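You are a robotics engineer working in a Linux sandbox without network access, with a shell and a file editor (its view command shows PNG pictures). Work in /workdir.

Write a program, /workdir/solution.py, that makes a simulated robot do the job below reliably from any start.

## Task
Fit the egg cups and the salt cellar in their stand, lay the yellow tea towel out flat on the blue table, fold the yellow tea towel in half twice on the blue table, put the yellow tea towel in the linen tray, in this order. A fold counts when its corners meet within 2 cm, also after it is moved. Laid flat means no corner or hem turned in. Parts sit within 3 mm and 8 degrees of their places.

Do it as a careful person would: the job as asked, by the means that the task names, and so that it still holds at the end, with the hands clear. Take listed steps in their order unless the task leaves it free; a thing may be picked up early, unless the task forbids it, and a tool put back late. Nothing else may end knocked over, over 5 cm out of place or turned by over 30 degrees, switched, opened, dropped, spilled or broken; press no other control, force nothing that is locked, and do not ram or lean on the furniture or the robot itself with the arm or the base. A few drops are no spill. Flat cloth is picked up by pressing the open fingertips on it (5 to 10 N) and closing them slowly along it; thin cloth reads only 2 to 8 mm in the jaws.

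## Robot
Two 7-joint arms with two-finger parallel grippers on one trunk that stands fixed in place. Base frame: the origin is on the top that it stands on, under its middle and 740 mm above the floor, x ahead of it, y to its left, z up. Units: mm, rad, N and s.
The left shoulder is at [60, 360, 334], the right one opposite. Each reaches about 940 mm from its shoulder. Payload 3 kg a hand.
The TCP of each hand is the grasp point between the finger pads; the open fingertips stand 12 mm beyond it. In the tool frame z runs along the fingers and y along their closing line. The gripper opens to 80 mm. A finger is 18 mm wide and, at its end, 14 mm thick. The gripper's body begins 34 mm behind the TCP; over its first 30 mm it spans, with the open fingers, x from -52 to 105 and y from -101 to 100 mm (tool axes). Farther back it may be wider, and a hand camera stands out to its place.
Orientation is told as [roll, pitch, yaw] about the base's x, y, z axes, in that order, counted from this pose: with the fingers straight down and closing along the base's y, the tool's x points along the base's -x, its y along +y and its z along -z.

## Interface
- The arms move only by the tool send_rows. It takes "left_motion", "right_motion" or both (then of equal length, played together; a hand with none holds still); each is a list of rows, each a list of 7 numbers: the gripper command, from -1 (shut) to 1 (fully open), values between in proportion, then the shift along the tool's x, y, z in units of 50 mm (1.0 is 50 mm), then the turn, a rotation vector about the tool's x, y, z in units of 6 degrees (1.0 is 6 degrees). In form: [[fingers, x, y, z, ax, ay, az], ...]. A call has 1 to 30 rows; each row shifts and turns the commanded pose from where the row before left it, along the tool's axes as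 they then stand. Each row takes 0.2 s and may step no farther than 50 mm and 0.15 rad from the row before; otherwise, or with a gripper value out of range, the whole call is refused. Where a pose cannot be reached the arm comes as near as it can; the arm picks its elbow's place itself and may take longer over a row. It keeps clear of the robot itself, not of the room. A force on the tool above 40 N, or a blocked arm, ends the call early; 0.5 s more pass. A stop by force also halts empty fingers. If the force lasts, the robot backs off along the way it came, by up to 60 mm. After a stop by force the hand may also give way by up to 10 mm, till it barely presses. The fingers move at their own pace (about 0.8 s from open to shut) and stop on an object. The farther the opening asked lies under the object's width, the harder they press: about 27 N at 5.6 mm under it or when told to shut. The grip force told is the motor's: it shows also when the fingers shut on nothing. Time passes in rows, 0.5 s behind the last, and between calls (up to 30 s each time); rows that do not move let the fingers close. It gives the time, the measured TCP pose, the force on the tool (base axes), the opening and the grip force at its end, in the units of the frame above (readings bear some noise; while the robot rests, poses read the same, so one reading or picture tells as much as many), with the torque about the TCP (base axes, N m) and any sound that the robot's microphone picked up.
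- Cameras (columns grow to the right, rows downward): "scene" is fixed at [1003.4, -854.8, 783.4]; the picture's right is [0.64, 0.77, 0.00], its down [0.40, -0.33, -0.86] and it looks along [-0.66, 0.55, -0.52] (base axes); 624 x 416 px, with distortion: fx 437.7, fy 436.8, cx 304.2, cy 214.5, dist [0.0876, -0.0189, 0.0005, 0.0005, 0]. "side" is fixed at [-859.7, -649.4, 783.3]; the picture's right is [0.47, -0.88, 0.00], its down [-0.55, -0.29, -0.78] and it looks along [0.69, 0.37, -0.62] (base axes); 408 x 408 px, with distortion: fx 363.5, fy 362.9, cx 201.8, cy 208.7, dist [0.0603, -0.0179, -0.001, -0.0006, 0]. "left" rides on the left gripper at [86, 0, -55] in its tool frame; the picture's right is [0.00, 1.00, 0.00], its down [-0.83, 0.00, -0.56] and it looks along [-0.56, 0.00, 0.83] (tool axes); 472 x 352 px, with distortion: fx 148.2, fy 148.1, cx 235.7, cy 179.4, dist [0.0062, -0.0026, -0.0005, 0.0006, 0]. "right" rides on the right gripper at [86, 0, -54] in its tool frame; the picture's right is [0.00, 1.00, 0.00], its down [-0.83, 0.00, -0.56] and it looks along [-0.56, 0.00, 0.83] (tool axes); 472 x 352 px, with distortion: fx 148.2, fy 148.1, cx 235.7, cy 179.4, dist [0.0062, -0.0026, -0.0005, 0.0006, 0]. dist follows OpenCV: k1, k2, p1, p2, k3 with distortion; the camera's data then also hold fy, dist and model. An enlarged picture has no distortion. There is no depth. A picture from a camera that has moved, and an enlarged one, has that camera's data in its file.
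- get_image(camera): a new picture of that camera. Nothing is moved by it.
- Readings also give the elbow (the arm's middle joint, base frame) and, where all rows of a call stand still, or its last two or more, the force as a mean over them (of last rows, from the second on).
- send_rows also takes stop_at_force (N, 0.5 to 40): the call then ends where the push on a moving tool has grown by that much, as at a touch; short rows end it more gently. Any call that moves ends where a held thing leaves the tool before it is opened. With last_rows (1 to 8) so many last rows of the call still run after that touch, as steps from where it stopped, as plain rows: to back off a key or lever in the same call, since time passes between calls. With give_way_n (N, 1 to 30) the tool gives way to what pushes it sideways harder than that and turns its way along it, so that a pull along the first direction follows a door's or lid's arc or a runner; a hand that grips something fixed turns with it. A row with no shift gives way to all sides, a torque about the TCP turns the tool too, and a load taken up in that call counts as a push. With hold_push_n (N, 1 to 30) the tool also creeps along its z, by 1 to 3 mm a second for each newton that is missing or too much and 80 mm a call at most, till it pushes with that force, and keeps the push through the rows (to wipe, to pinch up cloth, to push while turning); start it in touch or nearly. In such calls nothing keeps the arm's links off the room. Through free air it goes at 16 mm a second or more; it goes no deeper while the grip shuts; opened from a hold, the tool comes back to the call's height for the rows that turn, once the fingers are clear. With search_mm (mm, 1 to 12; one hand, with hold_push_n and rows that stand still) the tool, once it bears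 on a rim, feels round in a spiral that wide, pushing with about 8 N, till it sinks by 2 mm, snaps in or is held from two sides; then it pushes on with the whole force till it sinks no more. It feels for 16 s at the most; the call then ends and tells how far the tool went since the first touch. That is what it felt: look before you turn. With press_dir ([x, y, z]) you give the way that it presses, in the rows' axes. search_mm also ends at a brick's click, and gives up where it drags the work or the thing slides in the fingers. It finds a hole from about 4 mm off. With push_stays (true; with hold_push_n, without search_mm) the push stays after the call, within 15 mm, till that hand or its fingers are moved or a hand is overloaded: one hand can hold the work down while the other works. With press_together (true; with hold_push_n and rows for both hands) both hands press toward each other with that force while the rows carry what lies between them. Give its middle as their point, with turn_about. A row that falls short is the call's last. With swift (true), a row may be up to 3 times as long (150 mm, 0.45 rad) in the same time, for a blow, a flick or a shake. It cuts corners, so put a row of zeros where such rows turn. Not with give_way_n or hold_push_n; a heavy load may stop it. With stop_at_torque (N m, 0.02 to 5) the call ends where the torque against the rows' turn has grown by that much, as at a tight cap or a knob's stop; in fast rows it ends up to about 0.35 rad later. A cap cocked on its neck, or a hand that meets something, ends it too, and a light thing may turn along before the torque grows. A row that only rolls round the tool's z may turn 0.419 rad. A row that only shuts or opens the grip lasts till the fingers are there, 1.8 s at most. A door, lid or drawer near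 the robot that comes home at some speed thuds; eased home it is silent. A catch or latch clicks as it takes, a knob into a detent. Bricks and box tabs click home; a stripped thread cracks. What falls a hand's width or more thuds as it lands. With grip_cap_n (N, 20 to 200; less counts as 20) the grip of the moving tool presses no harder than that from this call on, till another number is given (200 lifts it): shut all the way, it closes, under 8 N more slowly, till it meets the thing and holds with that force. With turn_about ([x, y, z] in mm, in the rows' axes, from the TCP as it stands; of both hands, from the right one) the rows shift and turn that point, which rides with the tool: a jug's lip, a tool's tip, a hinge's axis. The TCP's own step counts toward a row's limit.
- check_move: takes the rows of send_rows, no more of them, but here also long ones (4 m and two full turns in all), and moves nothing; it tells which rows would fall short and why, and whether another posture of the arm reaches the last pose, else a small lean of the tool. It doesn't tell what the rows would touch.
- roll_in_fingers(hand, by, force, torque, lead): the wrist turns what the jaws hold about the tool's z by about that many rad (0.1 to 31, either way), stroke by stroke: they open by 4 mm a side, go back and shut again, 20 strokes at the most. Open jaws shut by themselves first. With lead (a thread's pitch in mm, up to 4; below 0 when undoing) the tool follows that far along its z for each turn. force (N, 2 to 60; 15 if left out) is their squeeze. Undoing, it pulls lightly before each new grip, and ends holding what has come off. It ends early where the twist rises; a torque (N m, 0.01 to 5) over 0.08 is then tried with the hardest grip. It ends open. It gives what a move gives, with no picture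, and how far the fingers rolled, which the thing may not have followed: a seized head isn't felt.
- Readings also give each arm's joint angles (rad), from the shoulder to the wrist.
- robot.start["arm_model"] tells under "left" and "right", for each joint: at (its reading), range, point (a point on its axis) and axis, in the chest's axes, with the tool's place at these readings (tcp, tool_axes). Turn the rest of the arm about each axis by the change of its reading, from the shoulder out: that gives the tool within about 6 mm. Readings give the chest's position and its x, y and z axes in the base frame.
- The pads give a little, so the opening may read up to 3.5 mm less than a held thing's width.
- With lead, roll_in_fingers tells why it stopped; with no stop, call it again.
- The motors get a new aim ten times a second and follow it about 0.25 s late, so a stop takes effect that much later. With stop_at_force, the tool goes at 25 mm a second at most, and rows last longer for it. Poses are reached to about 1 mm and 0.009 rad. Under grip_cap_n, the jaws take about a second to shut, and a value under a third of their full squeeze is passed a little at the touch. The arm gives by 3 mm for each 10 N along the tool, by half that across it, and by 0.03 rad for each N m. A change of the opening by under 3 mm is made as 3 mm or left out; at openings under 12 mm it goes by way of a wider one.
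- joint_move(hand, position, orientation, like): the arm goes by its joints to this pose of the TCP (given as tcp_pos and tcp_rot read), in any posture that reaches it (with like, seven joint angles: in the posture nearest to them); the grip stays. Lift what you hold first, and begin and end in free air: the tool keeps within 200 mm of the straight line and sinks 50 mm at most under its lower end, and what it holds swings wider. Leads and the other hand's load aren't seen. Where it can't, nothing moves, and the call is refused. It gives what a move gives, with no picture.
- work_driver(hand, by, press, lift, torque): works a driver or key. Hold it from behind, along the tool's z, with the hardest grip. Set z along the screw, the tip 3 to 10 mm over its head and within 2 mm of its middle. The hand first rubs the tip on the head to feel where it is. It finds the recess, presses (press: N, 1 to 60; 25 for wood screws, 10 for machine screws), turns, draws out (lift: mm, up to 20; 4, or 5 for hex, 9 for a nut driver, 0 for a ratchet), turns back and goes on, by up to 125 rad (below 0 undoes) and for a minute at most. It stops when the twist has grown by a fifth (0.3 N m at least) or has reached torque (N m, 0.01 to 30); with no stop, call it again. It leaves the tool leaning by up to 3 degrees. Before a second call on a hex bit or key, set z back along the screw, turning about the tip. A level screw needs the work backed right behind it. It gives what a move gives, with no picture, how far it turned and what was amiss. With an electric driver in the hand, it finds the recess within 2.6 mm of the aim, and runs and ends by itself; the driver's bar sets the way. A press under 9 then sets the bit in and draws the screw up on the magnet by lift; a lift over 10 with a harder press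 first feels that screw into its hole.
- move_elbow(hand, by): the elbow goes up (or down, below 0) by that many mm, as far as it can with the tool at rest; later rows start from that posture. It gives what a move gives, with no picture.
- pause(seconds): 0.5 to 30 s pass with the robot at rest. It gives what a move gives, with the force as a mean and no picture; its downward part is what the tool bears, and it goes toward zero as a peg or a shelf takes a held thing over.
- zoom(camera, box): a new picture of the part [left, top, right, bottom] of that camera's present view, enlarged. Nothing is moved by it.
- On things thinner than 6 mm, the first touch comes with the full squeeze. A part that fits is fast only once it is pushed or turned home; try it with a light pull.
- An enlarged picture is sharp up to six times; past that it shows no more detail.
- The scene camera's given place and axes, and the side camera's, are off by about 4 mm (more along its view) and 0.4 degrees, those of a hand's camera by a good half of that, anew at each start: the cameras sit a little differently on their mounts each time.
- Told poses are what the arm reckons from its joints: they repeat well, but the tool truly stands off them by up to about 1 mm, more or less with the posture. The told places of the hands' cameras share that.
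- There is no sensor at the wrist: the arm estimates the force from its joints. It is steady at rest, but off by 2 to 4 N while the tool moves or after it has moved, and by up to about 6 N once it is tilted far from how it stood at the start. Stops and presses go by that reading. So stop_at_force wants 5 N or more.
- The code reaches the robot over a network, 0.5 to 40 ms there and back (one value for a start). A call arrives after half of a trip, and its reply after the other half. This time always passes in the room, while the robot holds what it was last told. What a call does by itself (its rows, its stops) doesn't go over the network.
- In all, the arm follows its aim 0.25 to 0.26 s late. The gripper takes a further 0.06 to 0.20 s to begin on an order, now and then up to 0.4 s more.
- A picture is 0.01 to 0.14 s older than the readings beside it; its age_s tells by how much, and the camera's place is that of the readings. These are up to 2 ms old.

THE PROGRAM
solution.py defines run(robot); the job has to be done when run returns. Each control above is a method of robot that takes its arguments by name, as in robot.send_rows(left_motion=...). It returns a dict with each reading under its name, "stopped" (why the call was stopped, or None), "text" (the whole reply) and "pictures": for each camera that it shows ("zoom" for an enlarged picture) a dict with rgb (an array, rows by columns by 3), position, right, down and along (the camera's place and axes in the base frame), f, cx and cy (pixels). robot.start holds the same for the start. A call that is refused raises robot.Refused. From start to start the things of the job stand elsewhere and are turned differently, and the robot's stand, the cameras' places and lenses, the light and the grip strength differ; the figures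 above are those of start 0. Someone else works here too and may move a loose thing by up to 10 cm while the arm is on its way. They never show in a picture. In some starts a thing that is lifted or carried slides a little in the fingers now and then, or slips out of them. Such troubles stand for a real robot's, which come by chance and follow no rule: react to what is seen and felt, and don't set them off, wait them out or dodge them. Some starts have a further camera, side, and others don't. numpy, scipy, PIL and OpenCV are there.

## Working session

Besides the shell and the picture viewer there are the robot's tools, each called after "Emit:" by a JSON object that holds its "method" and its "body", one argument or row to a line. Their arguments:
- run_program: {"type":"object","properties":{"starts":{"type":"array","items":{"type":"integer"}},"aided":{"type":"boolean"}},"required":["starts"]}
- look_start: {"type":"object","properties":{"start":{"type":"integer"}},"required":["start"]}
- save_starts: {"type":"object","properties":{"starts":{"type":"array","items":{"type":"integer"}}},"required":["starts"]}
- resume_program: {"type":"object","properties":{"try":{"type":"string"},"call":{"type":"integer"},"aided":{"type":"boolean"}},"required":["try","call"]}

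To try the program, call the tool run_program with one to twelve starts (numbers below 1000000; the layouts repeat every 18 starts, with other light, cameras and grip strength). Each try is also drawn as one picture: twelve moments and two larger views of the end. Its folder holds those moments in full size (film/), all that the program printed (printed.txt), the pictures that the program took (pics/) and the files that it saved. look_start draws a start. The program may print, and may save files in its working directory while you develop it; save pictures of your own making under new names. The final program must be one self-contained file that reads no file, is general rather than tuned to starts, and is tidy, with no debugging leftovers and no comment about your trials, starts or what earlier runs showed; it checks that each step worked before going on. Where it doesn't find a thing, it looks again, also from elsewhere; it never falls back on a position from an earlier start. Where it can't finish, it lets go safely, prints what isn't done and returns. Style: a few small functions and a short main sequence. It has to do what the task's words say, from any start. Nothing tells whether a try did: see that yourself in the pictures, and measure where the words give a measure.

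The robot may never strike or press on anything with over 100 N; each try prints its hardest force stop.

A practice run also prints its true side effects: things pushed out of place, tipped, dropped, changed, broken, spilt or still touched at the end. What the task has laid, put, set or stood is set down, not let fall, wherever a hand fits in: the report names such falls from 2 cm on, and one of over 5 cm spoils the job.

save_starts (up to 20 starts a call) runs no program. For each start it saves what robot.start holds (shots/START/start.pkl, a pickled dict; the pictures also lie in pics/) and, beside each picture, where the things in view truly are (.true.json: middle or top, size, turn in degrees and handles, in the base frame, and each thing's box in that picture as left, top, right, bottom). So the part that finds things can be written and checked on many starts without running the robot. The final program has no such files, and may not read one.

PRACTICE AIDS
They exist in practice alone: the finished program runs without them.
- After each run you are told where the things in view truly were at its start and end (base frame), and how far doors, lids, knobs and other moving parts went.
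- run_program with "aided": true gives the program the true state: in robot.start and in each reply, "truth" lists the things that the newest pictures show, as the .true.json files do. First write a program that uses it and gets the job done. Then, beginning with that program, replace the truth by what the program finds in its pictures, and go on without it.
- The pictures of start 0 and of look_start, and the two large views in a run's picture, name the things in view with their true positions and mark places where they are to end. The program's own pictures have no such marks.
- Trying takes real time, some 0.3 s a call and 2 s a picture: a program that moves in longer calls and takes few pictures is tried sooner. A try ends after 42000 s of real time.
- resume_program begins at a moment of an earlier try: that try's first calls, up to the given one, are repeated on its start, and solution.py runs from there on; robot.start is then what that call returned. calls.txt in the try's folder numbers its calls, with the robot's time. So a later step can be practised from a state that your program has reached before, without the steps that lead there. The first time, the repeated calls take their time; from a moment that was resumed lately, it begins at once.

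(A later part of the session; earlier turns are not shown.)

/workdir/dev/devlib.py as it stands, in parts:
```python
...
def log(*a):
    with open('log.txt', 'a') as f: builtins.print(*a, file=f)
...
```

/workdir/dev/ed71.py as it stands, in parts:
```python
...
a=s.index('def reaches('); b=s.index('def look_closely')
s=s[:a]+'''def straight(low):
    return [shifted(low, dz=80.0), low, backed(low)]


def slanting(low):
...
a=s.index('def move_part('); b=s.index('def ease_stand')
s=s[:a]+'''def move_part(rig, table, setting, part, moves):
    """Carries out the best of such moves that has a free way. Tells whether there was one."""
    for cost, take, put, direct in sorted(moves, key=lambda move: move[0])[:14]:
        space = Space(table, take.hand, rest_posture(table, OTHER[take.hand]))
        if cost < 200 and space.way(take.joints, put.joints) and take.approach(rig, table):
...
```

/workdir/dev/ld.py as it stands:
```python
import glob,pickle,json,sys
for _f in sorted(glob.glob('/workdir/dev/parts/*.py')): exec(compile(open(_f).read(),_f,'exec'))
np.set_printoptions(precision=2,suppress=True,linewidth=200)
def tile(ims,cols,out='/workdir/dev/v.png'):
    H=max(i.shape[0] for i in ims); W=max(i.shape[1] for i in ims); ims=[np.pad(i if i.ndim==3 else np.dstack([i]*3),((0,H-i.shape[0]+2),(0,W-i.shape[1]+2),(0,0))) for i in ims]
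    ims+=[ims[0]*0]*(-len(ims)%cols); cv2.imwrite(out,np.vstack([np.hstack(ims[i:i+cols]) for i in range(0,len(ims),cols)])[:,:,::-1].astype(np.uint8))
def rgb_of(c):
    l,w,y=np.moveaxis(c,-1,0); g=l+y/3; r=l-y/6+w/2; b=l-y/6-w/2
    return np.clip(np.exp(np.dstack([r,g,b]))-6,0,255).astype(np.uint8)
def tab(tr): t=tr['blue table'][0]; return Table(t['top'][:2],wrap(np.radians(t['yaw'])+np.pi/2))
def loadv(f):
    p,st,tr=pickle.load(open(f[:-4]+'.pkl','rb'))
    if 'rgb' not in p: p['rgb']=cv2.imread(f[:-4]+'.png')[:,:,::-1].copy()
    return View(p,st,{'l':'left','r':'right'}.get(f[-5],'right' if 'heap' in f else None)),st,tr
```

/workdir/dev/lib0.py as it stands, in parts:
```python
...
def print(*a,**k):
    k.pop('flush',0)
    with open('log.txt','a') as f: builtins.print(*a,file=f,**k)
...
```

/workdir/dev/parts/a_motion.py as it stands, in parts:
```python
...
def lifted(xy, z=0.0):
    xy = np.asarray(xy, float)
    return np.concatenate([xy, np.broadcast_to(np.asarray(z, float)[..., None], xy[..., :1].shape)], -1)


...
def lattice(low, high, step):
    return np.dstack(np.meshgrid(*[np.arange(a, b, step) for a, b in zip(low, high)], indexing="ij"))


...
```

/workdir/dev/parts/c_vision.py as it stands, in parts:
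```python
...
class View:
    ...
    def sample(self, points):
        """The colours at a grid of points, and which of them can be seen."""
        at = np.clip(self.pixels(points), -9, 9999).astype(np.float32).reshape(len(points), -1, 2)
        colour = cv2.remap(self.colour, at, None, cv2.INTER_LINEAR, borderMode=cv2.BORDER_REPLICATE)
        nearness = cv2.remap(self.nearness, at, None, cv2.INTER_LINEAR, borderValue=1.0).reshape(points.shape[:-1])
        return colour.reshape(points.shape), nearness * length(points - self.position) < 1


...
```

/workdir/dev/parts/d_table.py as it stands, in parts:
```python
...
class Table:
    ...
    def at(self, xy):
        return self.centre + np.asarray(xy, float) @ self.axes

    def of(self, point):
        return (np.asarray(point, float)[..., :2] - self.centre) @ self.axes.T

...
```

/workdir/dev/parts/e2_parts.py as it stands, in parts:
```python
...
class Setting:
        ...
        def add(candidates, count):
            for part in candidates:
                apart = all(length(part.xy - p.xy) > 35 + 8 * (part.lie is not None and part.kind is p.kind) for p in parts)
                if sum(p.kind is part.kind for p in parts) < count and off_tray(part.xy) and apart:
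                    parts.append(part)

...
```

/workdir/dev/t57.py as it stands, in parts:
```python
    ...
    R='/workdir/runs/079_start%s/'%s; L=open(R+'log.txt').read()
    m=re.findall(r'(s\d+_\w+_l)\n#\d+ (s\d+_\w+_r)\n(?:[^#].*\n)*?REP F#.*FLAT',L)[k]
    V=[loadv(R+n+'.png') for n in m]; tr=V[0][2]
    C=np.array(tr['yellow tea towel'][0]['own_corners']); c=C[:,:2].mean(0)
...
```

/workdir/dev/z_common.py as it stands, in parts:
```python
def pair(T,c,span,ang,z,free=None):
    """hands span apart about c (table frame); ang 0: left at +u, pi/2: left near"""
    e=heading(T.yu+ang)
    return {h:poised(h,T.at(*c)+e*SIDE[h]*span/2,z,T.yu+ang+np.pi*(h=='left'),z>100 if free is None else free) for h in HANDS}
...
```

```bash
cd /workdir/dev; cat t70.py; cat devlib.py
```

```text
# t70.py RUN START from to : flatten surveys as top views (near edge on top, right side on the left)
from ld import *
import re
R='/workdir/runs/%s_start%s/'%tuple(sys.argv[1:3]); L=open(R+'log.txt').read(); ims=[]; T=None
for m in re.finditer(r'(s\d+_\w*_l)\n#(\d+) (s\d+_\w*_r)\ncorners [^\n]*\nREP F#',L):
    if not int(sys.argv[3])<=int(m[2])<=int(sys.argv[4]): continue
    last=re.findall(r'REP (in|out|ramp|DIAG .)\n',L[:m.start()]); tag='D'+last[-2][-1] if len(last)>1 and last[-2][0]=='D' else last[-1]
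    V=[loadv(R+n+'.png') for n in (m[1],m[3])]; tr=V[0][2]; T=tab(tr) if 'blue table' in tr else T
    C=T.of(np.array(tr['yellow tea towel'][0]['own_corners'])); res=1.3
    g=lattice((-30,-200),(390,400),res); P=lifted(T.at(g),3.); cs=[v[0].sample(P) for v in V]; near=(length(P-V[0][0].position)+1e4*~cs[0][1])<(length(P-V[1][0].position)+1e4*~cs[1][1]); im=rgb_of(np.where(near[...,None],cs[0][0],cs[1][0])).copy()
    for p in C: q=((p-(-30,-200))/res).astype(int); cv2.circle(im,(int(q[1]),int(q[0])),3,(255,0,0),-1)
    cv2.putText(im,m[2]+' '+tag,(160,160),0,.7,(0,0,0),2); ims.append(im)
tile(ims,3)

# ======================= development only
import os, time, builtins, traceback, pickle
np.set_printoptions(precision=1, suppress=True, linewidth=200, formatter={'float': lambda v: '%.1f' % v, 'int': lambda v: '%d' % v})
def log(*a):
    with open('log.txt', 'a') as f: builtins.print(*a, file=f)
def rep(*a):
    log('REP',*a)
    with open('rep.txt','a') as f: builtins.print(*a,file=f)
def S(a): return str(np.round(np.asarray(a,float)).astype(int).tolist()).replace(' ','')
try: START = int(os.getcwd().split('start')[-1])
except Exception: START = 0
VAR = START // 18
class Dev:
    truth = {}; n = 0; t0 = time.time(); k = 0; tag = ''; table = None; cams = {}
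def note_truth(r):
    for name in {t['name'] for t in r.get('truth') or []}:
        Dev.truth[name] = [t for t in r['truth'] if t['name'] == name]
_call = Rig.call
def dev_call(self, name, **k):
    t = time.time(); r = _call(self, name, **k); note_truth(r); Dev.n += 1
    if name == 'check_move':
        if 'short' in r['text']: log('#%d' % Dev.n, 'check', r['text'][:260].replace('\n', ' | '))
    elif name in ('zoom','get_image'):
        p=next(iter(r['pictures'].values())) if name=='get_image' else r['pictures']['zoom']; Dev.k+=1; f='s%02d_%s_%s'%(Dev.k,Dev.tag,k['camera'][0])
        cv2.imwrite(f+'.png',np.ascontiguousarray(p['rgb'][:,:,::-1])); log('#%d'%Dev.n,f)
        pickle.dump(({a:b for a,b in p.items() if a!='rgb'},{a:b for a,b in self.state.items() if a not in('pictures','truth')},dict(Dev.truth)),open(f+'.pkl','wb'))
    elif 'left_tcp_pos' in r:
        hs = [h for h in HANDS if h + '_motion' in k or k.get('hand') == h] or list(HANDS); T=Dev.table
        def P(h):
            m=self.measured(h); return np.r_[T.of(m),m[2],np.degrees(m[3]-T.angle),np.degrees(m[4:]@T.axes.T)] if T else np.r_[m[:3],np.degrees(m[3:])]
        log('#%d' % Dev.n, name[:9], 't', r['t'], *['%s %s F%s w%s/%s q%s e%s' % (h[0], P(h), S(r[h + '_wrist_force']), r[h + '_width'], r[h + '_grip_force'], str([round(float(v), 2) for v in r[h + '_joint angles']]).replace(' ', ''), S(r[h + '_elbow'])) for h in hs],
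            (r['stopped'] or '')[:90], *[(a, r[a]) for a in r if name!='move_elbow' and any(w in a for w in('reach','short','sound','heard'))])
        if r['stopped'] and 'its limit' in r['stopped']: rep('!%s #%d'%(r['stopped'].split(' at ')[1][:5],Dev.n),Dev.tag)
    return r
Rig.call = dev_call
def snap(rig, tag, xy=(190,100), z=0, r=380, cam='scene'):
    old=Dev.tag; Dev.tag=tag
    if cam not in Dev.cams: Dev.cams[cam] = rig.robot.start['pictures'].get(cam) or rig.call('get_image', camera=cam)['pictures'][cam]
    p = Dev.cams[cam]; d = np.r_[Dev.table.at(xy),z] - p['position']; z = d @ p['along']; u = p['f'] * (d @ p['right']) / z + p['cx']; v = p['f'] * (d @ p['down']) / z + p['cy']; w = p['f'] * r / z
    H, W = p['rgb'].shape[:2]; w=min(w,W/2); u=np.clip(u,w,W-w); v=np.clip(v,w*H/W,H-w*H/W)
    rig.call('zoom', camera=cam, box=[float(u - w), float(v - w * H / W), float(u + w), float(v + w * H / W)]); Dev.tag=old
def guarded(f):
    def run(robot):
        note_truth(robot.start)
        try: f(robot)
        except Exception as e:
            log(traceback.format_exc()); rep('EXC #%d'%Dev.n, repr(e)[:150], [x.name for x in traceback.extract_tb(e.__traceback__)][2:])
        log('REAL', int(time.time() - Dev.t0))
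    return run
def true_table():
    t=Dev.truth['blue table'][0]; Dev.table=Table(t['top'][:2],wrap(np.radians(t['yaw'])+np.pi/2)); return Dev.table
def tw(): return Dev.truth['yellow tea towel'][0]
def tc(): c=np.array(tw()['own_corners']); return np.c_[Dev.table.of(c),c[:,2]]
def tell(tag,*more):
    if 'yellow tea towel' not in Dev.truth: return rep(tag,*more)
    c=tc(); rep(tag,'#%d'%Dev.n,tw()['lies_open'],'top',int(tw()['top_z']),S([length(c[i]-c[i-1]) for i in range(4)]),*more); log('corners',S(c))
def gaps(): c=tc(); return S([length(c[i]-c[j]) for i,j in((0,3),(1,2),(0,1),(2,3),(0,2),(1,3))])
def watch(name,after=None):
    f=globals()[name]
    def g(*a,**k):
        old=Dev.tag; Dev.tag=name if name not in('survey','towel_on_table','pinch','stretch') else old; log('>>',name)
        try: r=f(*a,**k)
        finally: Dev.tag=old
        if after: after(r,*a,**k)
        return r
    globals()[name]=g
```

```bash
cd /workdir/dev; cat ld.py; cat > t73.py <<'E'
# t73.py RUN starts: before load (top view), and in tray
from ld import *
import re,glob
ims=[]
for s in sys.argv[2:]:
    R='/workdir/runs/%s_start%s/'%(sys.argv[1],s); L=open(R+'log.txt').read(); i=L.index('REP DR')
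    names=re.findall(r'(s\d+_twice_folded_[lr])',L[:i])[-2:]; j=L.index('REP LD'); n2=re.findall(r'(s\d+_\w+_l)\n',L[j:])[0]
    for ns,lo in((names,(110,-50)),([n2],(-150,-70))):
        V=[loadv(R+n+'.png') for n in ns]; tr=V[0][2]; T=tab(tr) if 'blue table' in tr else T
        C=T.of(np.array(tr['yellow tea towel'][0]['own_corners'])); res=0.8
        g=lattice(lo,np.add(lo,(330,330)),res); P=lifted(T.at(g),6.); v=V[-1]; im=rgb_of(v[0].sample(P)[0]).copy()
        for p in C: q=((p-lo)/res).astype(int); cv2.circle(im,(int(q[1]),int(q[0])),2,(255,0,0),-1)
        cv2.putText(im,s,(10,20),0,.7,(0,0,0),2); ims.append(im)
tile(ims,4)
E
python3 t73.py 087 202 212 204 207 213 221
```

```text
import glob,pickle,json,sys
for _f in sorted(glob.glob('/workdir/dev/parts/*.py')): exec(compile(open(_f).read(),_f,'exec'))
np.set_printoptions(precision=2,suppress=True,linewidth=200)
def tile(ims,cols,out='/workdir/dev/v.png'):
    H=max(i.shape[0] for i in ims); W=max(i.shape[1] for i in ims); ims=[np.pad(i if i.ndim==3 else np.dstack([i]*3),((0,H-i.shape[0]+2),(0,W-i.shape[1]+2),(0,0))) for i in ims]
    ims+=[ims[0]*0]*(-len(ims)%cols); cv2.imwrite(out,np.vstack([np.hstack(ims[i:i+cols]) for i in range(0,len(ims),cols)])[:,:,::-1].astype(np.uint8))
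def rgb_of(c):
    l,w,y=np.moveaxis(c,-1,0); g=l+y/3; r=l-y/6+w/2; b=l-y/6-w/2
    return np.clip(np.exp(np.dstack([r,g,b]))-6,0,255).astype(np.uint8)
def tab(tr): t=tr['blue table'][0]; return Table(t['top'][:2],wrap(np.radians(t['yaw'])+np.pi/2))
def loadv(f):
    p,st,tr=pickle.load(open(f[:-4]+'.pkl','rb'))
    if 'rgb' not in p: p['rgb']=cv2.imread(f[:-4]+'.png')[:,:,::-1].copy()
    return View(p,st,{'l':'left','r':'right'}.get(f[-5],'right' if 'heap' in f else None)),st,tr
```

View /workdir/dev/v.png

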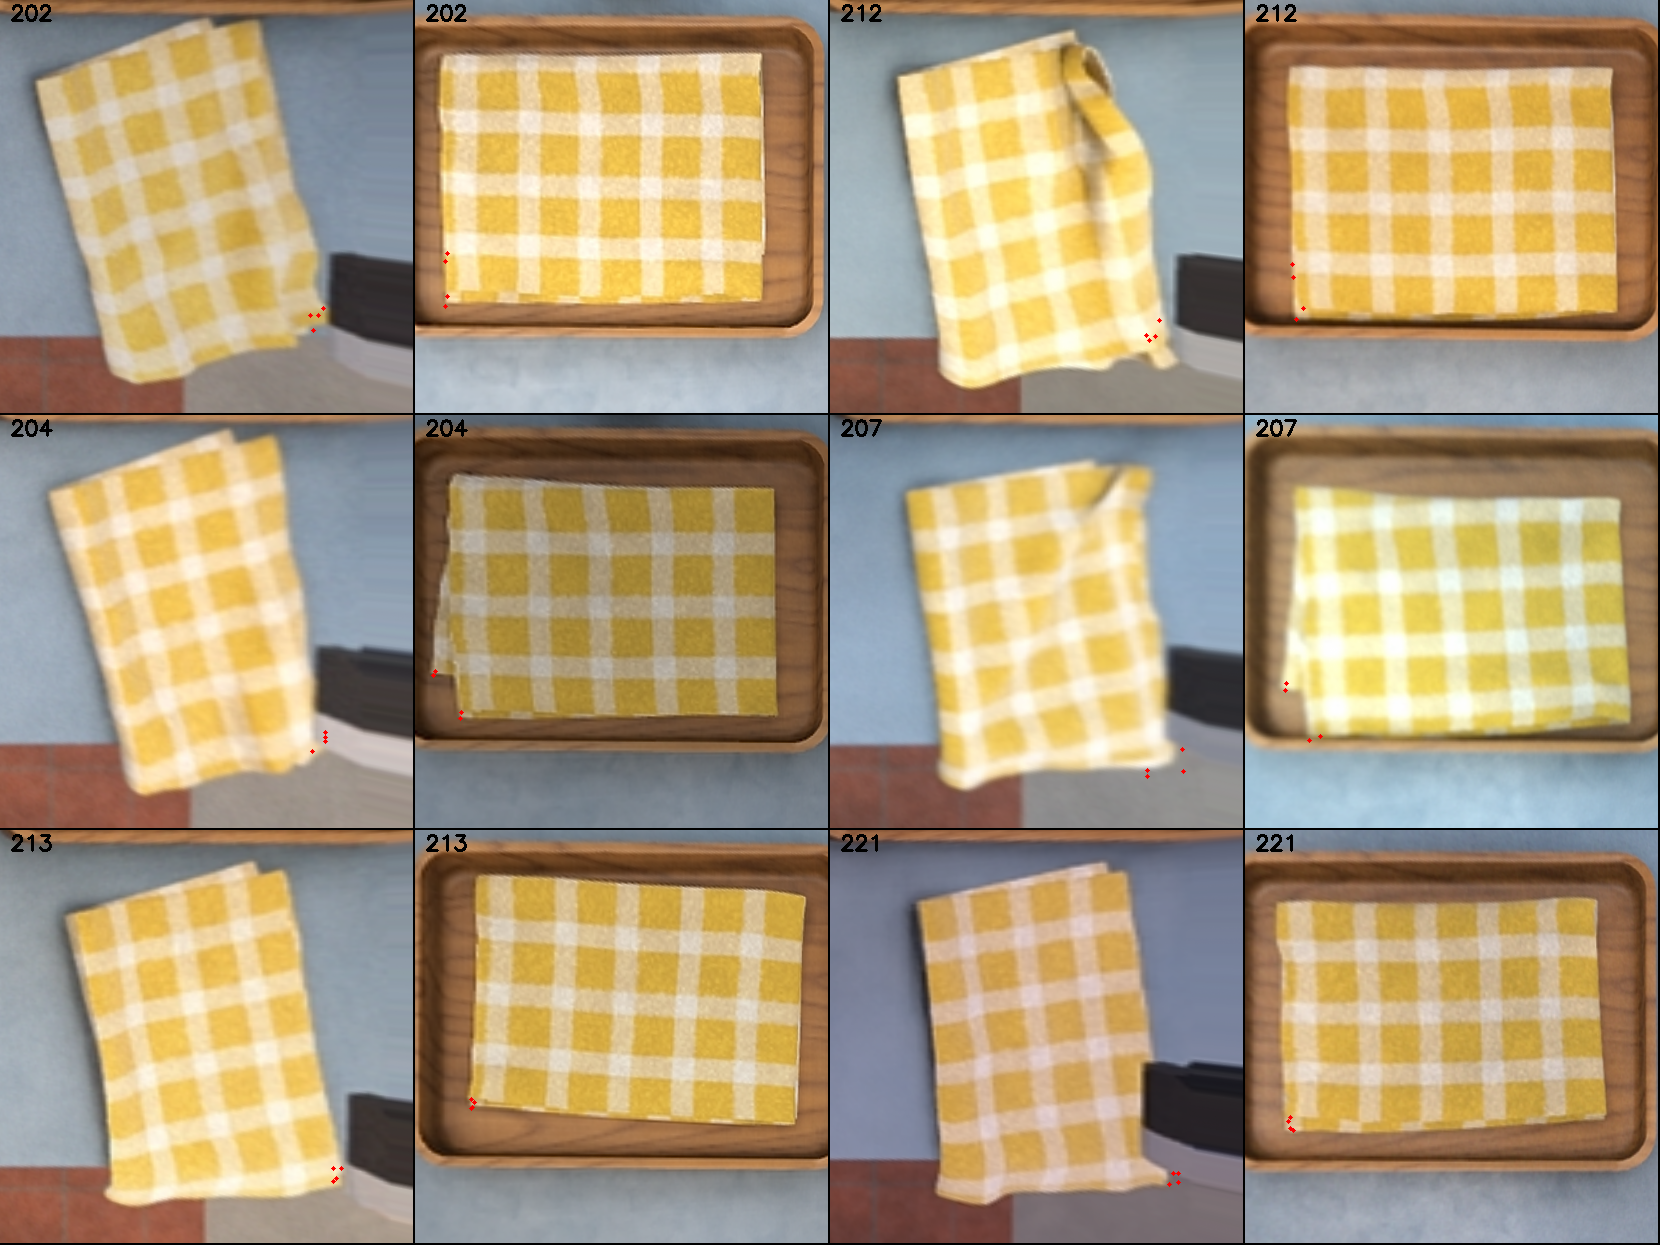

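```bash
cd /workdir/dev; cat > t74.py <<'E'
import glob,re,sys,numpy as np
def S(a): return ' '.join('%3d'%v for v in np.round(a))
for f in sorted(glob.glob('../runs/0[678]*_start*/log.txt')):
    L=open(f).read()
    for part in L.split('>> fold_again')[1:]:
        if 'REP LD' not in part.split('>> fold_once')[0]: continue
        part=part[:part.index('REP LD')]
        rows=[(m[1],np.array(eval(m[2]),float),m.start()) for m in re.finditer(r'(#.*)\n   C (.*)',part)]
        if not rows or 'REP DR' not in part: continue
        d=part.index('REP DR')
        if '>> grip_edge' not in part[d:]: continue
        C0=rows[0][1]; left=np.argsort(C0[:,1])[2:]
        t=left[np.argmax(C0[left,2])]; b=left[left!=t][0]; pair={0:1,1:0,2:3,3:2}; o=[b,t,pair[t],pair[b]]
        i=part.index('>> hang_over_edge'); k=[n for n,r in enumerate(rows) if r[2]>i][0]
        g=[n for n,r in enumerate(rows) if r[2]>d and n<k and ' l [' not in r[0]][-1]
        G=rows[g][1][o]; E=rows[-1][1][o]
        w=[re.findall(r' w([\d.]+)/([\d.]+)',rows[n][0]) for n in range(g,k+2)]
        pose=re.search(r'r \[(.*?)\]',rows[g][0])[1].split()
        lp=[r for r in rows[:g] if ' l [' in r[0]][-1][0]; ly=re.search(r'l \[(.*?)\]',lp)[1].split()
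        print(f.split('/')[2][:3],f.split('/')[2][9:].rjust(3),'x',S(G[:,0]),'| dy',S(G[:,1]-float(pose[1])),'turn',ly[3],'d0 %3d'%(G[2:,1].mean()-G[:2,1].mean()),'d1 %3d'%(E[2:,0].mean()-E[:2,0].mean()),'R',*[x[-1][0] for x in w],'L',*['%s/%d'%(x[0][0],float(x[0][1])) for x in w[1:3]])
E
python3 t74.py
```

```text
079 193 x 383 386 382 378 | dy 140 137 153 141 turn 8.5 d0   8 d1  19 R 5.0 4.7 4.7 4.7 L 4.7/25 4.3/25
079 196 x 393 394 405 404 | dy 147 144 153 150 turn 4.7 d0   6 d1   5 R 7.0 7.0 5.9 5.9 L 3.7/29 4.1/30
079 197 x 372 371 377 368 | dy 145 150 147 148 turn 5.7 d0   0 d1   6 R 6.1 5.1 4.6 4.6 L 5.8/15 5.2/13
079 198 x 392 393 390 387 | dy 154 152 158 155 turn 6.2 d0   3 d1   5 R 5.3 5.1 4.5 4.5 L 3.7/33 3.7/33
079 200 x 395 396 398 395 | dy 153 152 158 151 turn 4.8 d0   2 d1   3 R 6.7 6.4 4.8 4.8 L 4.2/29 4.2/30
079 208 x 359 356 375 363 | dy 156 160 152 159 turn 11.6 d0  -2 d1  26 R 4.5 4.2 3.9 3.9 L 3.0/26 2.7/26
087 202 x 362 362 375 358 | dy 144 151 148 155 turn 11.6 d0   4 d1  35 R 5.0 4.6 4.5 4.8 L 4.3/6 3.9/5
087 204 x 369 373 385 375 | dy 145 146 134 145 turn 11.6 d0  -6 d1  34 R 4.2 4.2 4.0 4.0 L 3.0/43 2.8/42
087 206 x 396 398 403 396 | dy 154 150 152 144 turn 5.4 d0  -4 d1  -2 R 6.3 6.3 4.6 4.6 L 4.0/36 4.0/36
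087 207 x 398 401 396 379 | dy 144 143 174 174 turn 5.2 d0  30 d1  41 R 6.8 6.4 5.1 4.8 L 2.9/17 2.9/17
087 209 x 394 396 397 389 | dy 155 151 157 152 turn 5.6 d0   1 d1   2 R 6.2 5.0 4.5 4.5 L 4.0/40 4.0/40
087 210 x 387 390 390 380 | dy 150 151 151 149 turn 7.2 d0   0 d1   5 R 6.8 5.2 4.8 4.8 L 4.8/25 4.5/24
087 212 x 379 379 381 365 | dy 145 154 148 157 turn 8.9 d0   3 d1  34 R 4.3 4.3 4.0 4.0 L 3.2/20 3.2/20
087 213 x 388 387 397 396 | dy 152 158 151 151 turn 8.5 d0  -4 d1   1 R 5.2 5.2 4.4 4.4 L 4.4/24 4.1/23
087 221 x 390 391 397 399 | dy 160 163 163 154 turn 4.9 d0  -3 d1  -1 R 4.6 4.3 4.1 4.0 L 3.5/33 3.5/32
```

```bash
cd /workdir/dev; cat > t75.py <<'E'
import glob,re,sys,numpy as np
def S(a): return ' '.join('%3d'%v for v in np.round(a))
for f in sorted(glob.glob('../runs/0[78]*_start*/log.txt')):
    L=open(f).read()
    for part in L.split('>> fold_again')[1:]:
        if 'REP LD' not in part.split('>> fold_once')[0] or '>> draw_to_edge' not in part: continue
        part=part[:part.index('REP LD')]
        if '>> grip_edge' not in part[part.index('REP DR'):]: continue
        rows=[(m[1],np.array(eval(m[2]),float),m.start()) for m in re.finditer(r'(#.*)\n   C (.*)',part)]
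        d=part.index('>> draw_to_edge'); R=[r for r in rows if r[2]>d and ' r [' in r[0] and ' l [' not in r[0]]
        P=lambda r,h='r':np.array(re.search(h+r' \[(.*?)\]',r[0])[1].split(),float)
        k=[n for n in range(1,len(R)) if P(R[n])[0]-P(R[n-1])[0]>4 and P(R[n])[2]<30]
        name=f.split('/')[2]
        if not k: print(name,'no drag'); continue
        k=k[0]; a,b=R[k-1],R[k]
        i=part.index('REP DR'); Lr=[r for r in rows if r[2]>i and ' l [' in r[0] and ' r [' not in r[0]]
        print(name[:3],name[9:],'at',S(P(a)[:4]),'by',S(P(b)[:2]-P(a)[:2]),re.search(r'F\[.*?\]',b[0])[0].ljust(11),'corners',S((b[1]-a[1]).mean(0)[:2]),'|',re.search(r'REP DR.* (\[\[.*)',part)[1].ljust(22),*['z%d %s'%(P(r,'l')[2],re.search(r' w(\S+)',r[0])[1]) for r in Lr[-3:]])
E
python3 t75.py; ls ../runs/087_start202/ | grep -v '^s[0-9]' ; ls ../runs/087_start202/film
```

```text
calls.txt
film
film.png
log.txt
pics
printed.txt
rep.txt
solution.py
00_0s.png
01_39s.png
02_72s.png
03_107s.png
04_156s.png
05_248s.png
06_396s.png
07_545s.png
08_711s.png
09_830s.png
10_969s.png
11_1078s.pngTraceback (most recent call last):
  File "/workdir/dev/t75.py", line 8, in <module>
    if '>> grip_edge' not in part[part.index('REP DR'):]: continue
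                                  ~~~~~~~~~~^^^^^^^^^^
ValueError: substring not found
```

```bash
cd /workdir/dev; sed -i "s/if '>> grip_edge' not in part\[part.index('REP DR'):\]/if 'REP DR' not in part or '>> grip_edge' not in part[part.index('REP DR'):]/" t75.py; python3 t75.py
```

```text
079 193 at 288  50  19  98 by  39   4 F[-2,1,0]   corners  24   1 | [[136,178],[160,-1]]   z15 4.7/25.8 z15 4.7/26.0 z33 4.7/25.0
079 196 at 286  42  18  96 by  41   5 F[-2,-1,3]  corners  34   3 | [[144,184],[162,10]]   z15 4.1/29.7 z17 3.7/29.7 z34 3.7/29.8
079 197 at 295  44  24  96 by  34   4 F[-1,0,-1]  corners   2   1 | [[126,179],[140,4]]    z16 7.8/18.8 z18 6.8/17.5 z33 5.8/15.1
079 198 at 284  48  20  95 by  44   4 F[-1,4,3]   corners  30   9 | [[141,185],[163,11]]   z17 7.1/28.5 z19 6.6/26.8 z33 3.7/32.5
079 200 at 290  34  19  93 by  41   3 F[-2,0,4]   corners  30   4 | [[147,175],[163,-1]]   z15 11.8/0.0 z16 4.5/29.5 z32 4.2/29.9
079 208 at 293  40  20 100 by  33   6 F[-1,0,1]   corners   4   8 | [[119,175],[157,-14]]  z16 8.4/0.5 z16 3.0/26.7 z33 3.0/26.8
087 202 at 289  42  20  97 by  40   4 F[-1,0,2]   corners  10   6 | [[116,174],[159,-11]]  z14 11.4/21.4 z15 10.3/20.0 z32 4.3/6.8
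087 204 at 298  56  21 101 by  26   4 F[1,-2,5]   corners  10   5 | [[123,180],[159,-1]]   z15 3.6/42.7 z16 3.2/43.0 z32 3.0/42.8
087 206 at 289  56  19  93 by  42   2 F[-2,-2,6]  corners  32   3 | [[143,195],[164,27]]   z15 11.2/35.7 z17 9.9/32.0 z31 5.0/12.6
087 207 at 292  47  20  95 by  38   3 F[0,2,5]    corners  30   3 | [[145,205],[164,10]]   z16 7.3/0.1 z16 3.1/16.9 z32 3.1/17.8
087 209 at 290  39  18  95 by  40   4 F[-3,-1,4]  corners  30   5 | [[143,178],[163,4]]    z15 9.0/37.2 z16 8.5/34.9 z32 4.0/40.0
087 210 at 280  46  18  97 by  46   5 F[-1,-1,4]  corners  32   3 | [[137,173],[161,2]]    z17 7.5/35.7 z18 5.5/28.4 z33 4.8/25.1
087 212 at 284  48  19  95 by  45   4 F[0,0,1]    corners  14  13 | [[133,160],[158,2]]    z15 8.3/0.3 z15 3.2/20.5 z33 3.2/20.3
087 213 at 291  43  19  95 by  38   3 F[-1,2,2]   corners  21   3 | [[135,167],[163,-4]]   z15 7.4/16.1 z16 6.7/13.4 z32 4.4/23.6
087 221 at 288  62  18  93 by  40   2 F[-3,1,6]   corners  26   4 | [[139,202],[161,27]]   z15 4.0/32.3 z17 3.7/32.7 z32 3.5/33.1
```

```bash
cd /workdir/dev; cat > t73.py <<'E'
# t73.py RUN starts: after F2, before load (top view), and in tray
from ld import *
import re,glob
ims=[]
for s in sys.argv[2:]:
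    R='/workdir/runs/%s_start%s/'%(sys.argv[1],s); L=open(R+'log.txt').read(); i=L.index('REP DR')
    names=re.findall(r'(s\d+_twice_folded_[lr])',L[:i]); j=L.index('REP LD'); n2=re.findall(r'(s\d+_\w+_l)\n',L[j:])[0]
    f1=re.findall(r'(s\d+_fold_once_[lr])',L[:i])[-2:]
    for ns,lo in((f1,(90,-190)),(names[-4:-2],(90,-70)),(names[-2:],(90,-70)),([n2],(-150,-70))):
        V=[loadv(R+n+'.png') for n in ns]; tr=V[0][2]; T=tab(tr) if 'blue table' in tr else T
        C=T.of(np.array(tr['yellow tea towel'][0]['own_corners'])); res=0.8
        g=lattice(lo,np.add(lo,(340,330+110*(ns is f1))),res); P=lifted(T.at(g),6.); v=V[-1]; im=rgb_of(v[0].sample(P)[0]).copy()
        for p in C: q=((p-lo)/res).astype(int); cv2.circle(im,(int(q[1]),int(q[0])),2,(255,0,0),-1)
        if len(ns)==1: im=np.ascontiguousarray(np.rot90(im))
        cv2.putText(im,s,(10,20),0,.7,(0,0,0),2); ims.append(im)
tile(ims,4)
E
python3 t73.py 087 202 204 213
```

```text
(no output)
```

View /workdir/dev/v.png

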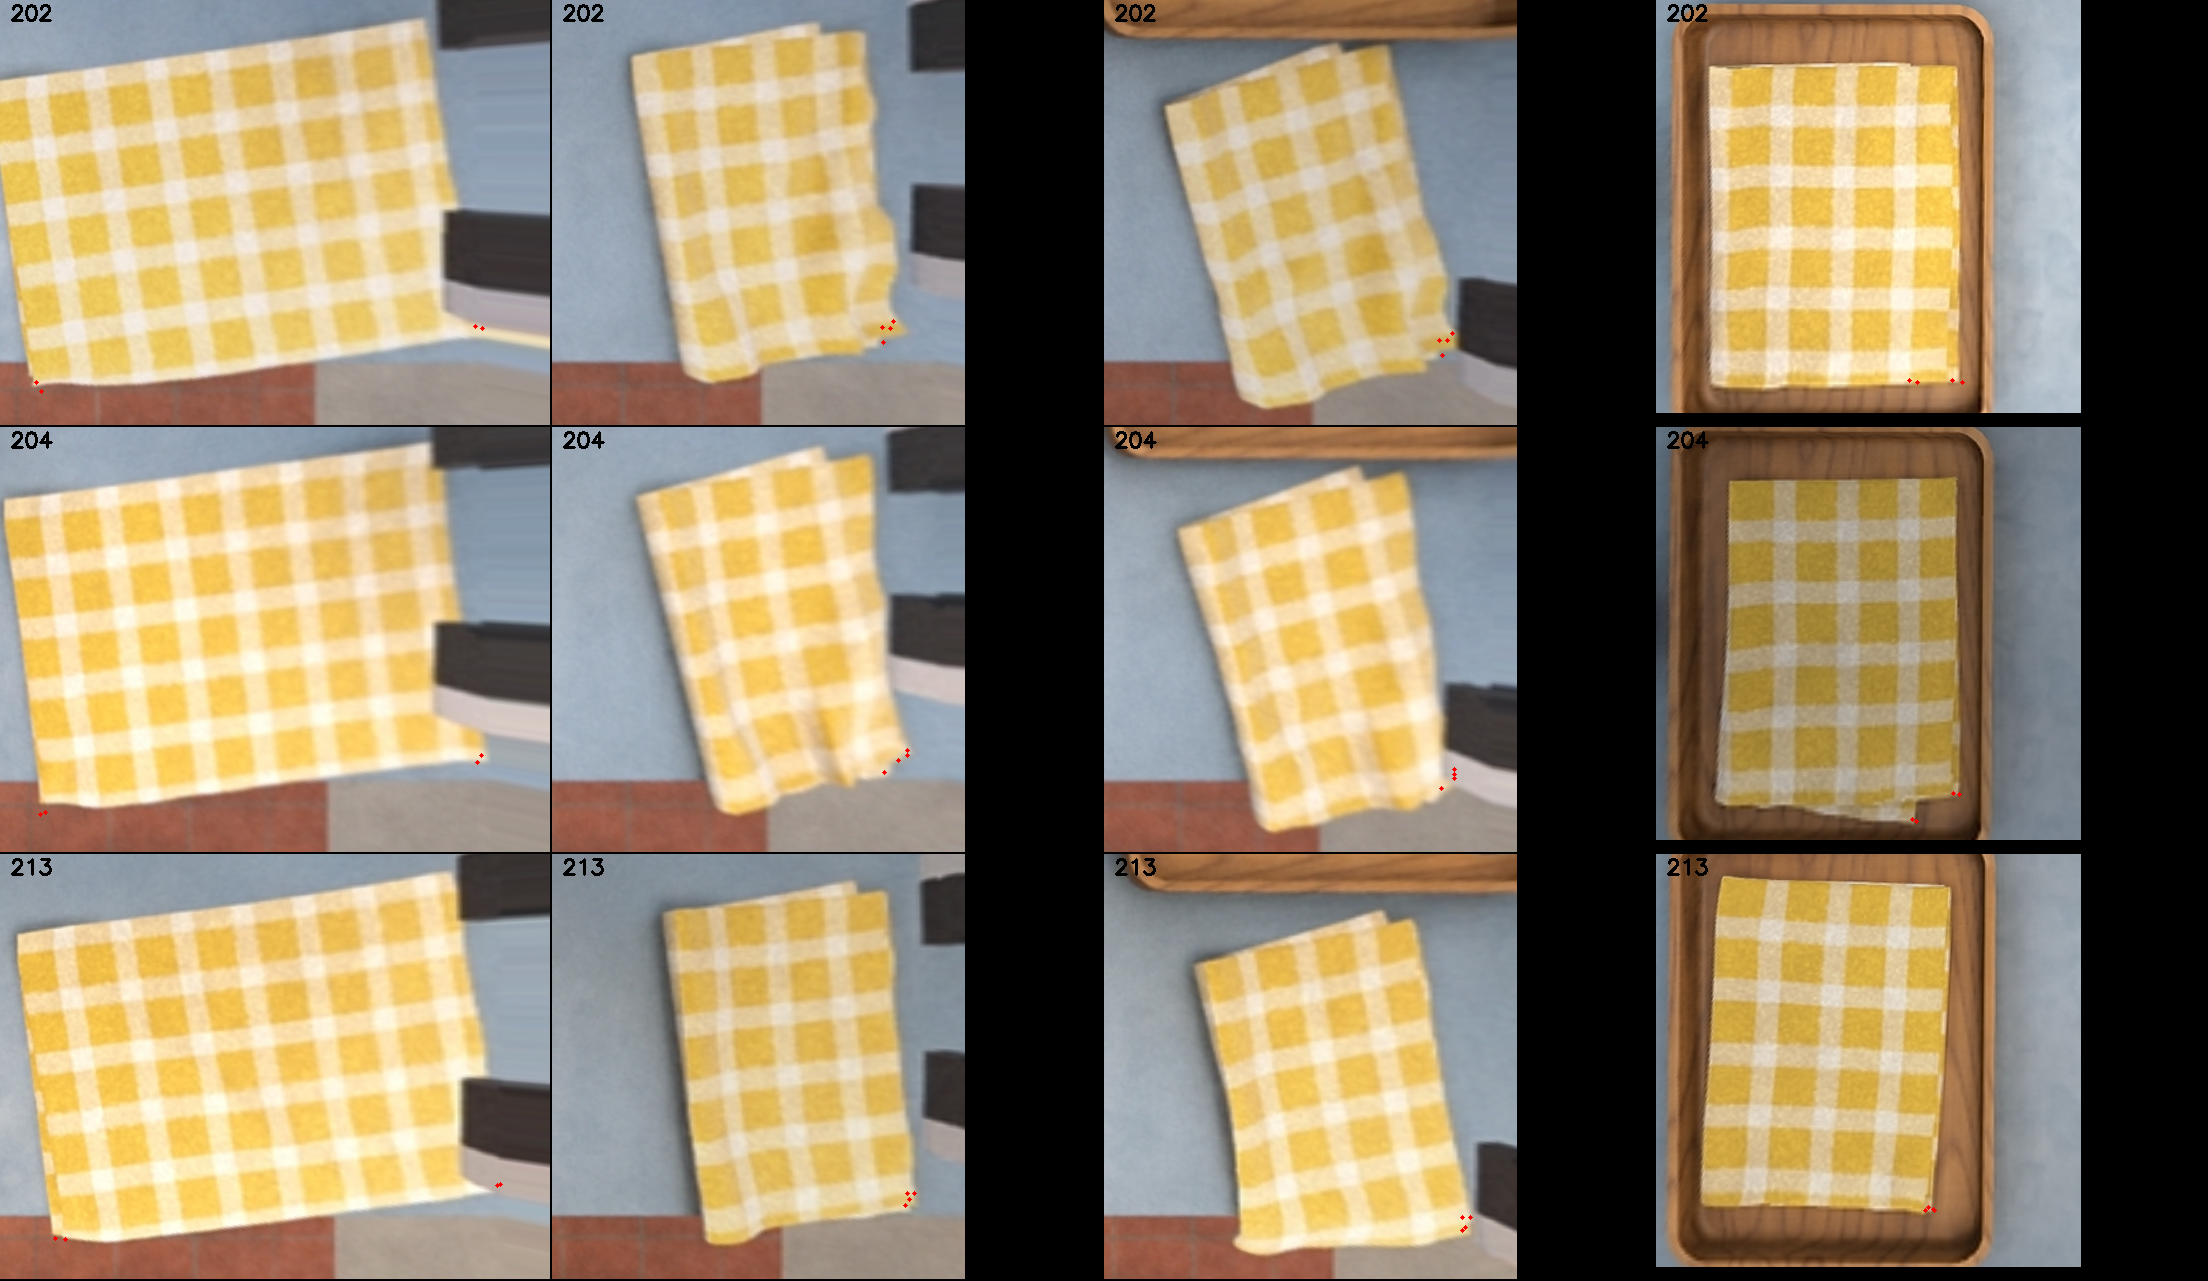

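```bash
cd /workdir/runs; for r in $(ls -d 0[4-8]*_start* | cut -c1-3 | uniq); do f=$(ls -d ${r}_*/solution.py 2>/dev/null| head -1); [ -n "$f" ] && echo $r $(ls -d ${r}_* | wc -l) $(grep -E 'arch = |arch=' $f | sed 's/ \+/ /g' | cut -c1-110); done | awk '{k=$0; sub(/^[0-9]+ [0-9]+/,"",k); if(k!=p) print; p=k}'; grep -H '^F2' 0[6-8]*/rep.txt | sed 's/_start/ /; s/.rep.txt:F2//' | awk '{printf "%s_%s %s; ", $1,$2,$3}'
```

```text
070 1 arch = 150 002_start2 003_start2 004_start11 004_start16 004_start4 004_start6 005_start2 005_start20 005_start38 005_start56 006_start2 006_start20 006_start38 006_start56 007_start2 007_start20 007_start38 007_start56 008_start2 009_start2 009_start20 009_start38 009_start56 010_start2 011_start2 011_start20 011_start38 011_start56 012_start2 013_start2 014_start2 014_start20 014_start38 014_start56 015_start12 015_start2 015_start20 015_start30 015_start38 015_start48 015_start56 015_start66 016_start2 016_start20 016_start48 016_start66 017_start48 018_start48 019_start48 020_start48 021_start48 022_start48 023_start48 024_start102 024_start12 024_start2 024_start20 024_start30 024_start38 024_start48 024_start56 024_start66 024_start74 024_start84 024_start92 025_start56 026_start0 026_start12 026_start13 026_start14 026_start2 026_start3 027_start12 028_start0 028_start1 028_start13 028_start2 028_start3 028_start9 029_start108 029_start109 029_start110 029_start111 029_start112 029_start113 029_start114 029_start115 029_start116 029_start117 030_start115 031_start115 032_start115 033_start115 034_start115 035_start2 035_start7 036_start115 037_start115 038_start115 039_start115 040_start115 041_start115 042_start115 043_start115 044_start115 045_start113 046_start126 046_start127 046_start128 046_start129 046_start130 046_start131 046_start137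 046_start139 046_start140 046_start141 046_start142 046_start143 047_start115 048_start130 049_start115 050_start115 051_start144 051_start145 051_start146 051_start147 051_start148 051_start149 051_start150 051_start151 051_start152 051_start153 051_start154 051_start155 052_start115 053_start115 054_start115 055_start115 056_start115 057_start156 057_start157 057_start158 057_start159 057_start160 057_start161 057_start162 057_start163 057_start164 057_start165 057_start166 057_start167 058_start115 059_start115 060_start115 061_start115 062_start115 063_start115 064_start115 065_start168 065_start169 065_start170 065_start171 065_start172 065_start173 065_start174 065_start175 065_start176 065_start177 065_start178 065_start179 066_start115 067_start115 068_start115 069_start115 070_start115 071_start115 072_start115 073_start115 074_start115 075_start115 076_start115 077_start180 077_start181 077_start182 077_start183 077_start184 077_start185 077_start186 077_start187 077_start188 077_start189 077_start190 077_start191 078_start115 079_start192 079_start193 079_start194 079_start195 079_start196 079_start197 079_start198 079_start199 079_start200 079_start201 079_start203 079_start208 080_start200 081_start193 082_start200 083_start200 084_start200 085_start200 086_start202 086_start204 086_start205 086_start206 086_start207 086_start209 086_start210 086_start212 086_start213 086_start217 086_start219 086_start221 087_start202 087_start204 087_start205 087_start206 087_start207 087_start209 087_start210 087_start212 087_start213 087_start217 087_start219 087_start221 (1 - abs(2 002_start2 003_start2 004_start11 004_start16 004_start4 004_start6 005_start2 005_start20 005_start38 005_start56 006_start2 006_start20 006_start38 006_start56 007_start2 007_start20 007_start38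 007_start56 008_start2 009_start2 009_start20 009_start38 009_start56 010_start2 011_start2 011_start20 011_start38 011_start56 012_start2 013_start2 014_start2 014_start20 014_start38 014_start56 015_start12 015_start2 015_start20 015_start30 015_start38 015_start48 015_start56 015_start66 016_start2 016_start20 016_start48 016_start66 017_start48 018_start48 019_start48 020_start48 021_start48 022_start48 023_start48 024_start102 024_start12 024_start2 024_start20 024_start30 024_start38 024_start48 024_start56 024_start66 024_start74 024_start84 024_start92 025_start56 026_start0 026_start12 026_start13 026_start14 026_start2 026_start3 027_start12 028_start0 028_start1 028_start13 028_start2 028_start3 028_start9 029_start108 029_start109 029_start110 029_start111 029_start112 029_start113 029_start114 029_start115 029_start116 029_start117 030_start115 031_start115 032_start115 033_start115 034_start115 035_start2 035_start7 036_start115 037_start115 038_start115 039_start115 040_start115 041_start115 042_start115 043_start115 044_start115 045_start113 046_start126 046_start127 046_start128 046_start129 046_start130 046_start131 046_start137 046_start139 046_start140 046_start141 046_start142 046_start143 047_start115 048_start130 049_start115 050_start115 051_start144 051_start145 051_start146 051_start147 051_start148 051_start149 051_start150 051_start151 051_start152 051_start153 051_start154 051_start155 052_start115 053_start115 054_start115 055_start115 056_start115 057_start156 057_start157 057_start158 057_start159 057_start160 057_start161 057_start162 057_start163 057_start164 057_start165 057_start166 057_start167 058_start115 059_start115 060_start115 061_start115 062_start115 063_start115 064_start115 065_start168 065_start169 065_start170 065_start171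 065_start172 065_start173 065_start174 065_start175 065_start176 065_start177 065_start178 065_start179 066_start115 067_start115 068_start115 069_start115 070_start115 071_start115 072_start115 073_start115 074_start115 075_start115 076_start115 077_start180 077_start181 077_start182 077_start183 077_start184 077_start185 077_start186 077_start187 077_start188 077_start189 077_start190 077_start191 078_start115 079_start192 079_start193 079_start194 079_start195 079_start196 079_start197 079_start198 079_start199 079_start200 079_start201 079_start203 079_start208 080_start200 081_start193 082_start200 083_start200 084_start200 085_start200 086_start202 086_start204 086_start205 086_start206 086_start207 086_start209 086_start210 086_start212 086_start213 086_start217 086_start219 086_start221 087_start202 087_start204 087_start205 087_start206 087_start207 087_start209 087_start210 087_start212 087_start213 087_start217 087_start219 087_start221 shares - 1) 002_start2 003_start2 004_start11 004_start16 004_start4 004_start6 005_start2 005_start20 005_start38 005_start56 006_start2 006_start20 006_start38 006_start56 007_start2 007_start20 007_start38 007_start56 008_start2 009_start2 009_start20 009_start38 009_start56 010_start2 011_start2 011_start20 011_start38 011_start56 012_start2 013_start2 014_start2 014_start20 014_start38 014_start56 015_start12 015_start2 015_start20 015_start30 015_start38 015_start48 015_start56 015_start66 016_start2 016_start20 016_start48 016_start66 017_start48 018_start48 019_start48 020_start48 021_start48 022_start48 023_start48 024_start102 024_start12 024_start2 024_start20 024_start30 024_start38 024_start48 024_start56 024_start66 024_start74 024_start84 024_start92 025_start56 026_start0 026_start12 026_start13 026_start14 026_start2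 026_start3 027_start12 028_start0 028_start1 028_start13 028_start2 028_start3 028_start9 029_start108 029_start109 029_start110 029_start111 029_start112 029_start113 029_start114 029_start115 029_start116 029_start117 030_start115 031_start115 032_start115 033_start115 034_start115 035_start2 035_start7 036_start115 037_start115 038_start115 039_start115 040_start115 041_start115 042_start115 043_start115 044_start115 045_start113 046_start126 046_start127 046_start128 046_start129 046_start130 046_start131 046_start137 046_start139 046_start140 046_start141 046_start142 046_start143 047_start115 048_start130 049_start115 050_start115 051_start144 051_start145 051_start146 051_start147 051_start148 051_start149 051_start150 051_start151 051_start152 051_start153 051_start154 051_start155 052_start115 053_start115 054_start115 055_start115 056_start115 057_start156 057_start157 057_start158 057_start159 057_start160 057_start161 057_start162 057_start163 057_start164 057_start165 057_start166 057_start167 058_start115 059_start115 060_start115 061_start115 062_start115 063_start115 064_start115 065_start168 065_start169 065_start170 065_start171 065_start172 065_start173 065_start174 065_start175 065_start176 065_start177 065_start178 065_start179 066_start115 067_start115 068_start115 069_start115 070_start115 071_start115 072_start115 073_start115 074_start115 075_start115 076_start115 077_start180 077_start181 077_start182 077_start183 077_start184 077_start185 077_start186 077_start187 077_start188 077_start189 077_start190 077_start191 078_start115 079_start192 079_start193 079_start194 079_start195 079_start196 079_start197 079_start198 079_start199 079_start200 079_start201 079_start203 079_start208 080_start200 081_start193 082_start200 083_start200 084_start200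 085_start200 086_start202 086_start204 086_start205 086_start206 086_start207 086_start209 086_start210 086_start212 086_start213 086_start217 086_start219 086_start221 087_start202 087_start204 087_start205 087_start206 087_start207 087_start209 087_start210 087_start212 087_start213 087_start217 087_start219 087_start221 1.4) 002_start2 003_start2 004_start11 004_start16 004_start4 004_start6 005_start2 005_start20 005_start38 005_start56 006_start2 006_start20 006_start38 006_start56 007_start2 007_start20 007_start38 007_start56 008_start2 009_start2 009_start20 009_start38 009_start56 010_start2 011_start2 011_start20 011_start38 011_start56 012_start2 013_start2 014_start2 014_start20 014_start38 014_start56 015_start12 015_start2 015_start20 015_start30 015_start38 015_start48 015_start56 015_start66 016_start2 016_start20 016_start48 016_start66 017_start48 018_start48 019_start48 020_start48 021_start48 022_start48 023_start48 024_start102 024_start12 024_start2 024_start20 024_start30 024_start38 024_start48 024_start56 024_start66 024_start74 024_start84 024_start92 025_start56 026_start0 026_start12 026_start13 026_start14 026_start2 026_start3 027_start12 028_start0 028_start1 028_start13 028_start2 028_start3 028_start9 029_start108 029_start109 029_start110 029_start111 029_start112 029_start113 029_start114 029_start115 029_start116 029_start117 030_start115 031_start115 032_start115 033_start115 034_start115 035_start2 035_start7 036_start115 037_start115 038_start115 039_start115 040_start115 041_start115 042_start115 043_start115 044_start115 045_start113 046_start126 046_start127 046_start128 046_start129 046_start130 046_start131 046_start137 046_start139 046_start140 046_start141 046_start142 046_start143 047_start115 048_start130 049_start115 050_start115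 051_start144 051_start145 051_start146 051_start147 051_start148 051_start149 051_start150 051_start151 051_start152 051_start153 051_start154 051_start155 052_start115 053_start115 054_start115 055_start115 056_start115 057_start156 057_start157 057_start158 057_start159 057_start160 057_start161 057_start162 057_start163 057_start164 057_start165 057_start166 057_start167 058_start115 059_start115 060_start115 061_start115 062_start115 063_start115 064_start115 065_start168 065_start169 065_start170 065_start171 065_start172 065_start173 065_start174 065_start175 065_start176 065_start177 065_start178 065_start179 066_start115 067_start115 068_start115 069_start115 070_start115 071_start115 072_start115 073_start115 074_start115 075_start115 076_start115 077_start180 077_start181 077_start182 077_start183 077_start184 077_start185 077_start186 077_start187 077_start188 077_start189 077_start190 077_start191 078_start115 079_start192 079_start193 079_start194 079_start195 079_start196 079_start197 079_start198 079_start199 079_start200 079_start201 079_start203 079_start208 080_start200 081_start193 082_start200 083_start200 084_start200 085_start200 086_start202 086_start204 086_start205 086_start206 086_start207 086_start209 086_start210 086_start212 086_start213 086_start217 086_start219 086_start221 087_start202 087_start204 087_start205 087_start206 087_start207 087_start209 087_start210 087_start212 087_start213 087_start217 087_start219 087_start221 (1 / 1.4)
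065_168 G31; 065_170 G20; 065_173 G19; 065_174 G31; 065_174 G18; 065_175 G64; 065_176 G65; 065_177 G25; 065_178 G42; 065_178 G16; 065_179 G20; 067_115 G13; 069_115 G14; 070_115 G10; 070_115 G10; 071_115 G11; 071_115 G11; 072_115 G14; 072_115 G14; 076_115 G15; 076_115 G15; 077_180 G15; 077_181 G15; 077_182 G23; 077_182 G15; 077_183 G51; 077_184 G21; 077_185 G57; 077_185 G22; 077_186 G37; 077_187 G25; 077_187 G25; 077_188 G17; 077_189 G20; 077_189 G22; 077_190 G7; 077_191 G22; 078_115 G11; 078_115 G17; 079_193 G14; 079_196 G11; 079_197 G16; 079_198 G14; 079_200 G17; 079_201 G360; 079_208 G21; 087_202 G24; 087_204 G26; 087_206 G14; 087_207 G33; 087_209 G10; 087_210 G11; 087_210 G21; 087_212 G27; 087_213 G12; 087_219 G57; 087_221 G8; 
```

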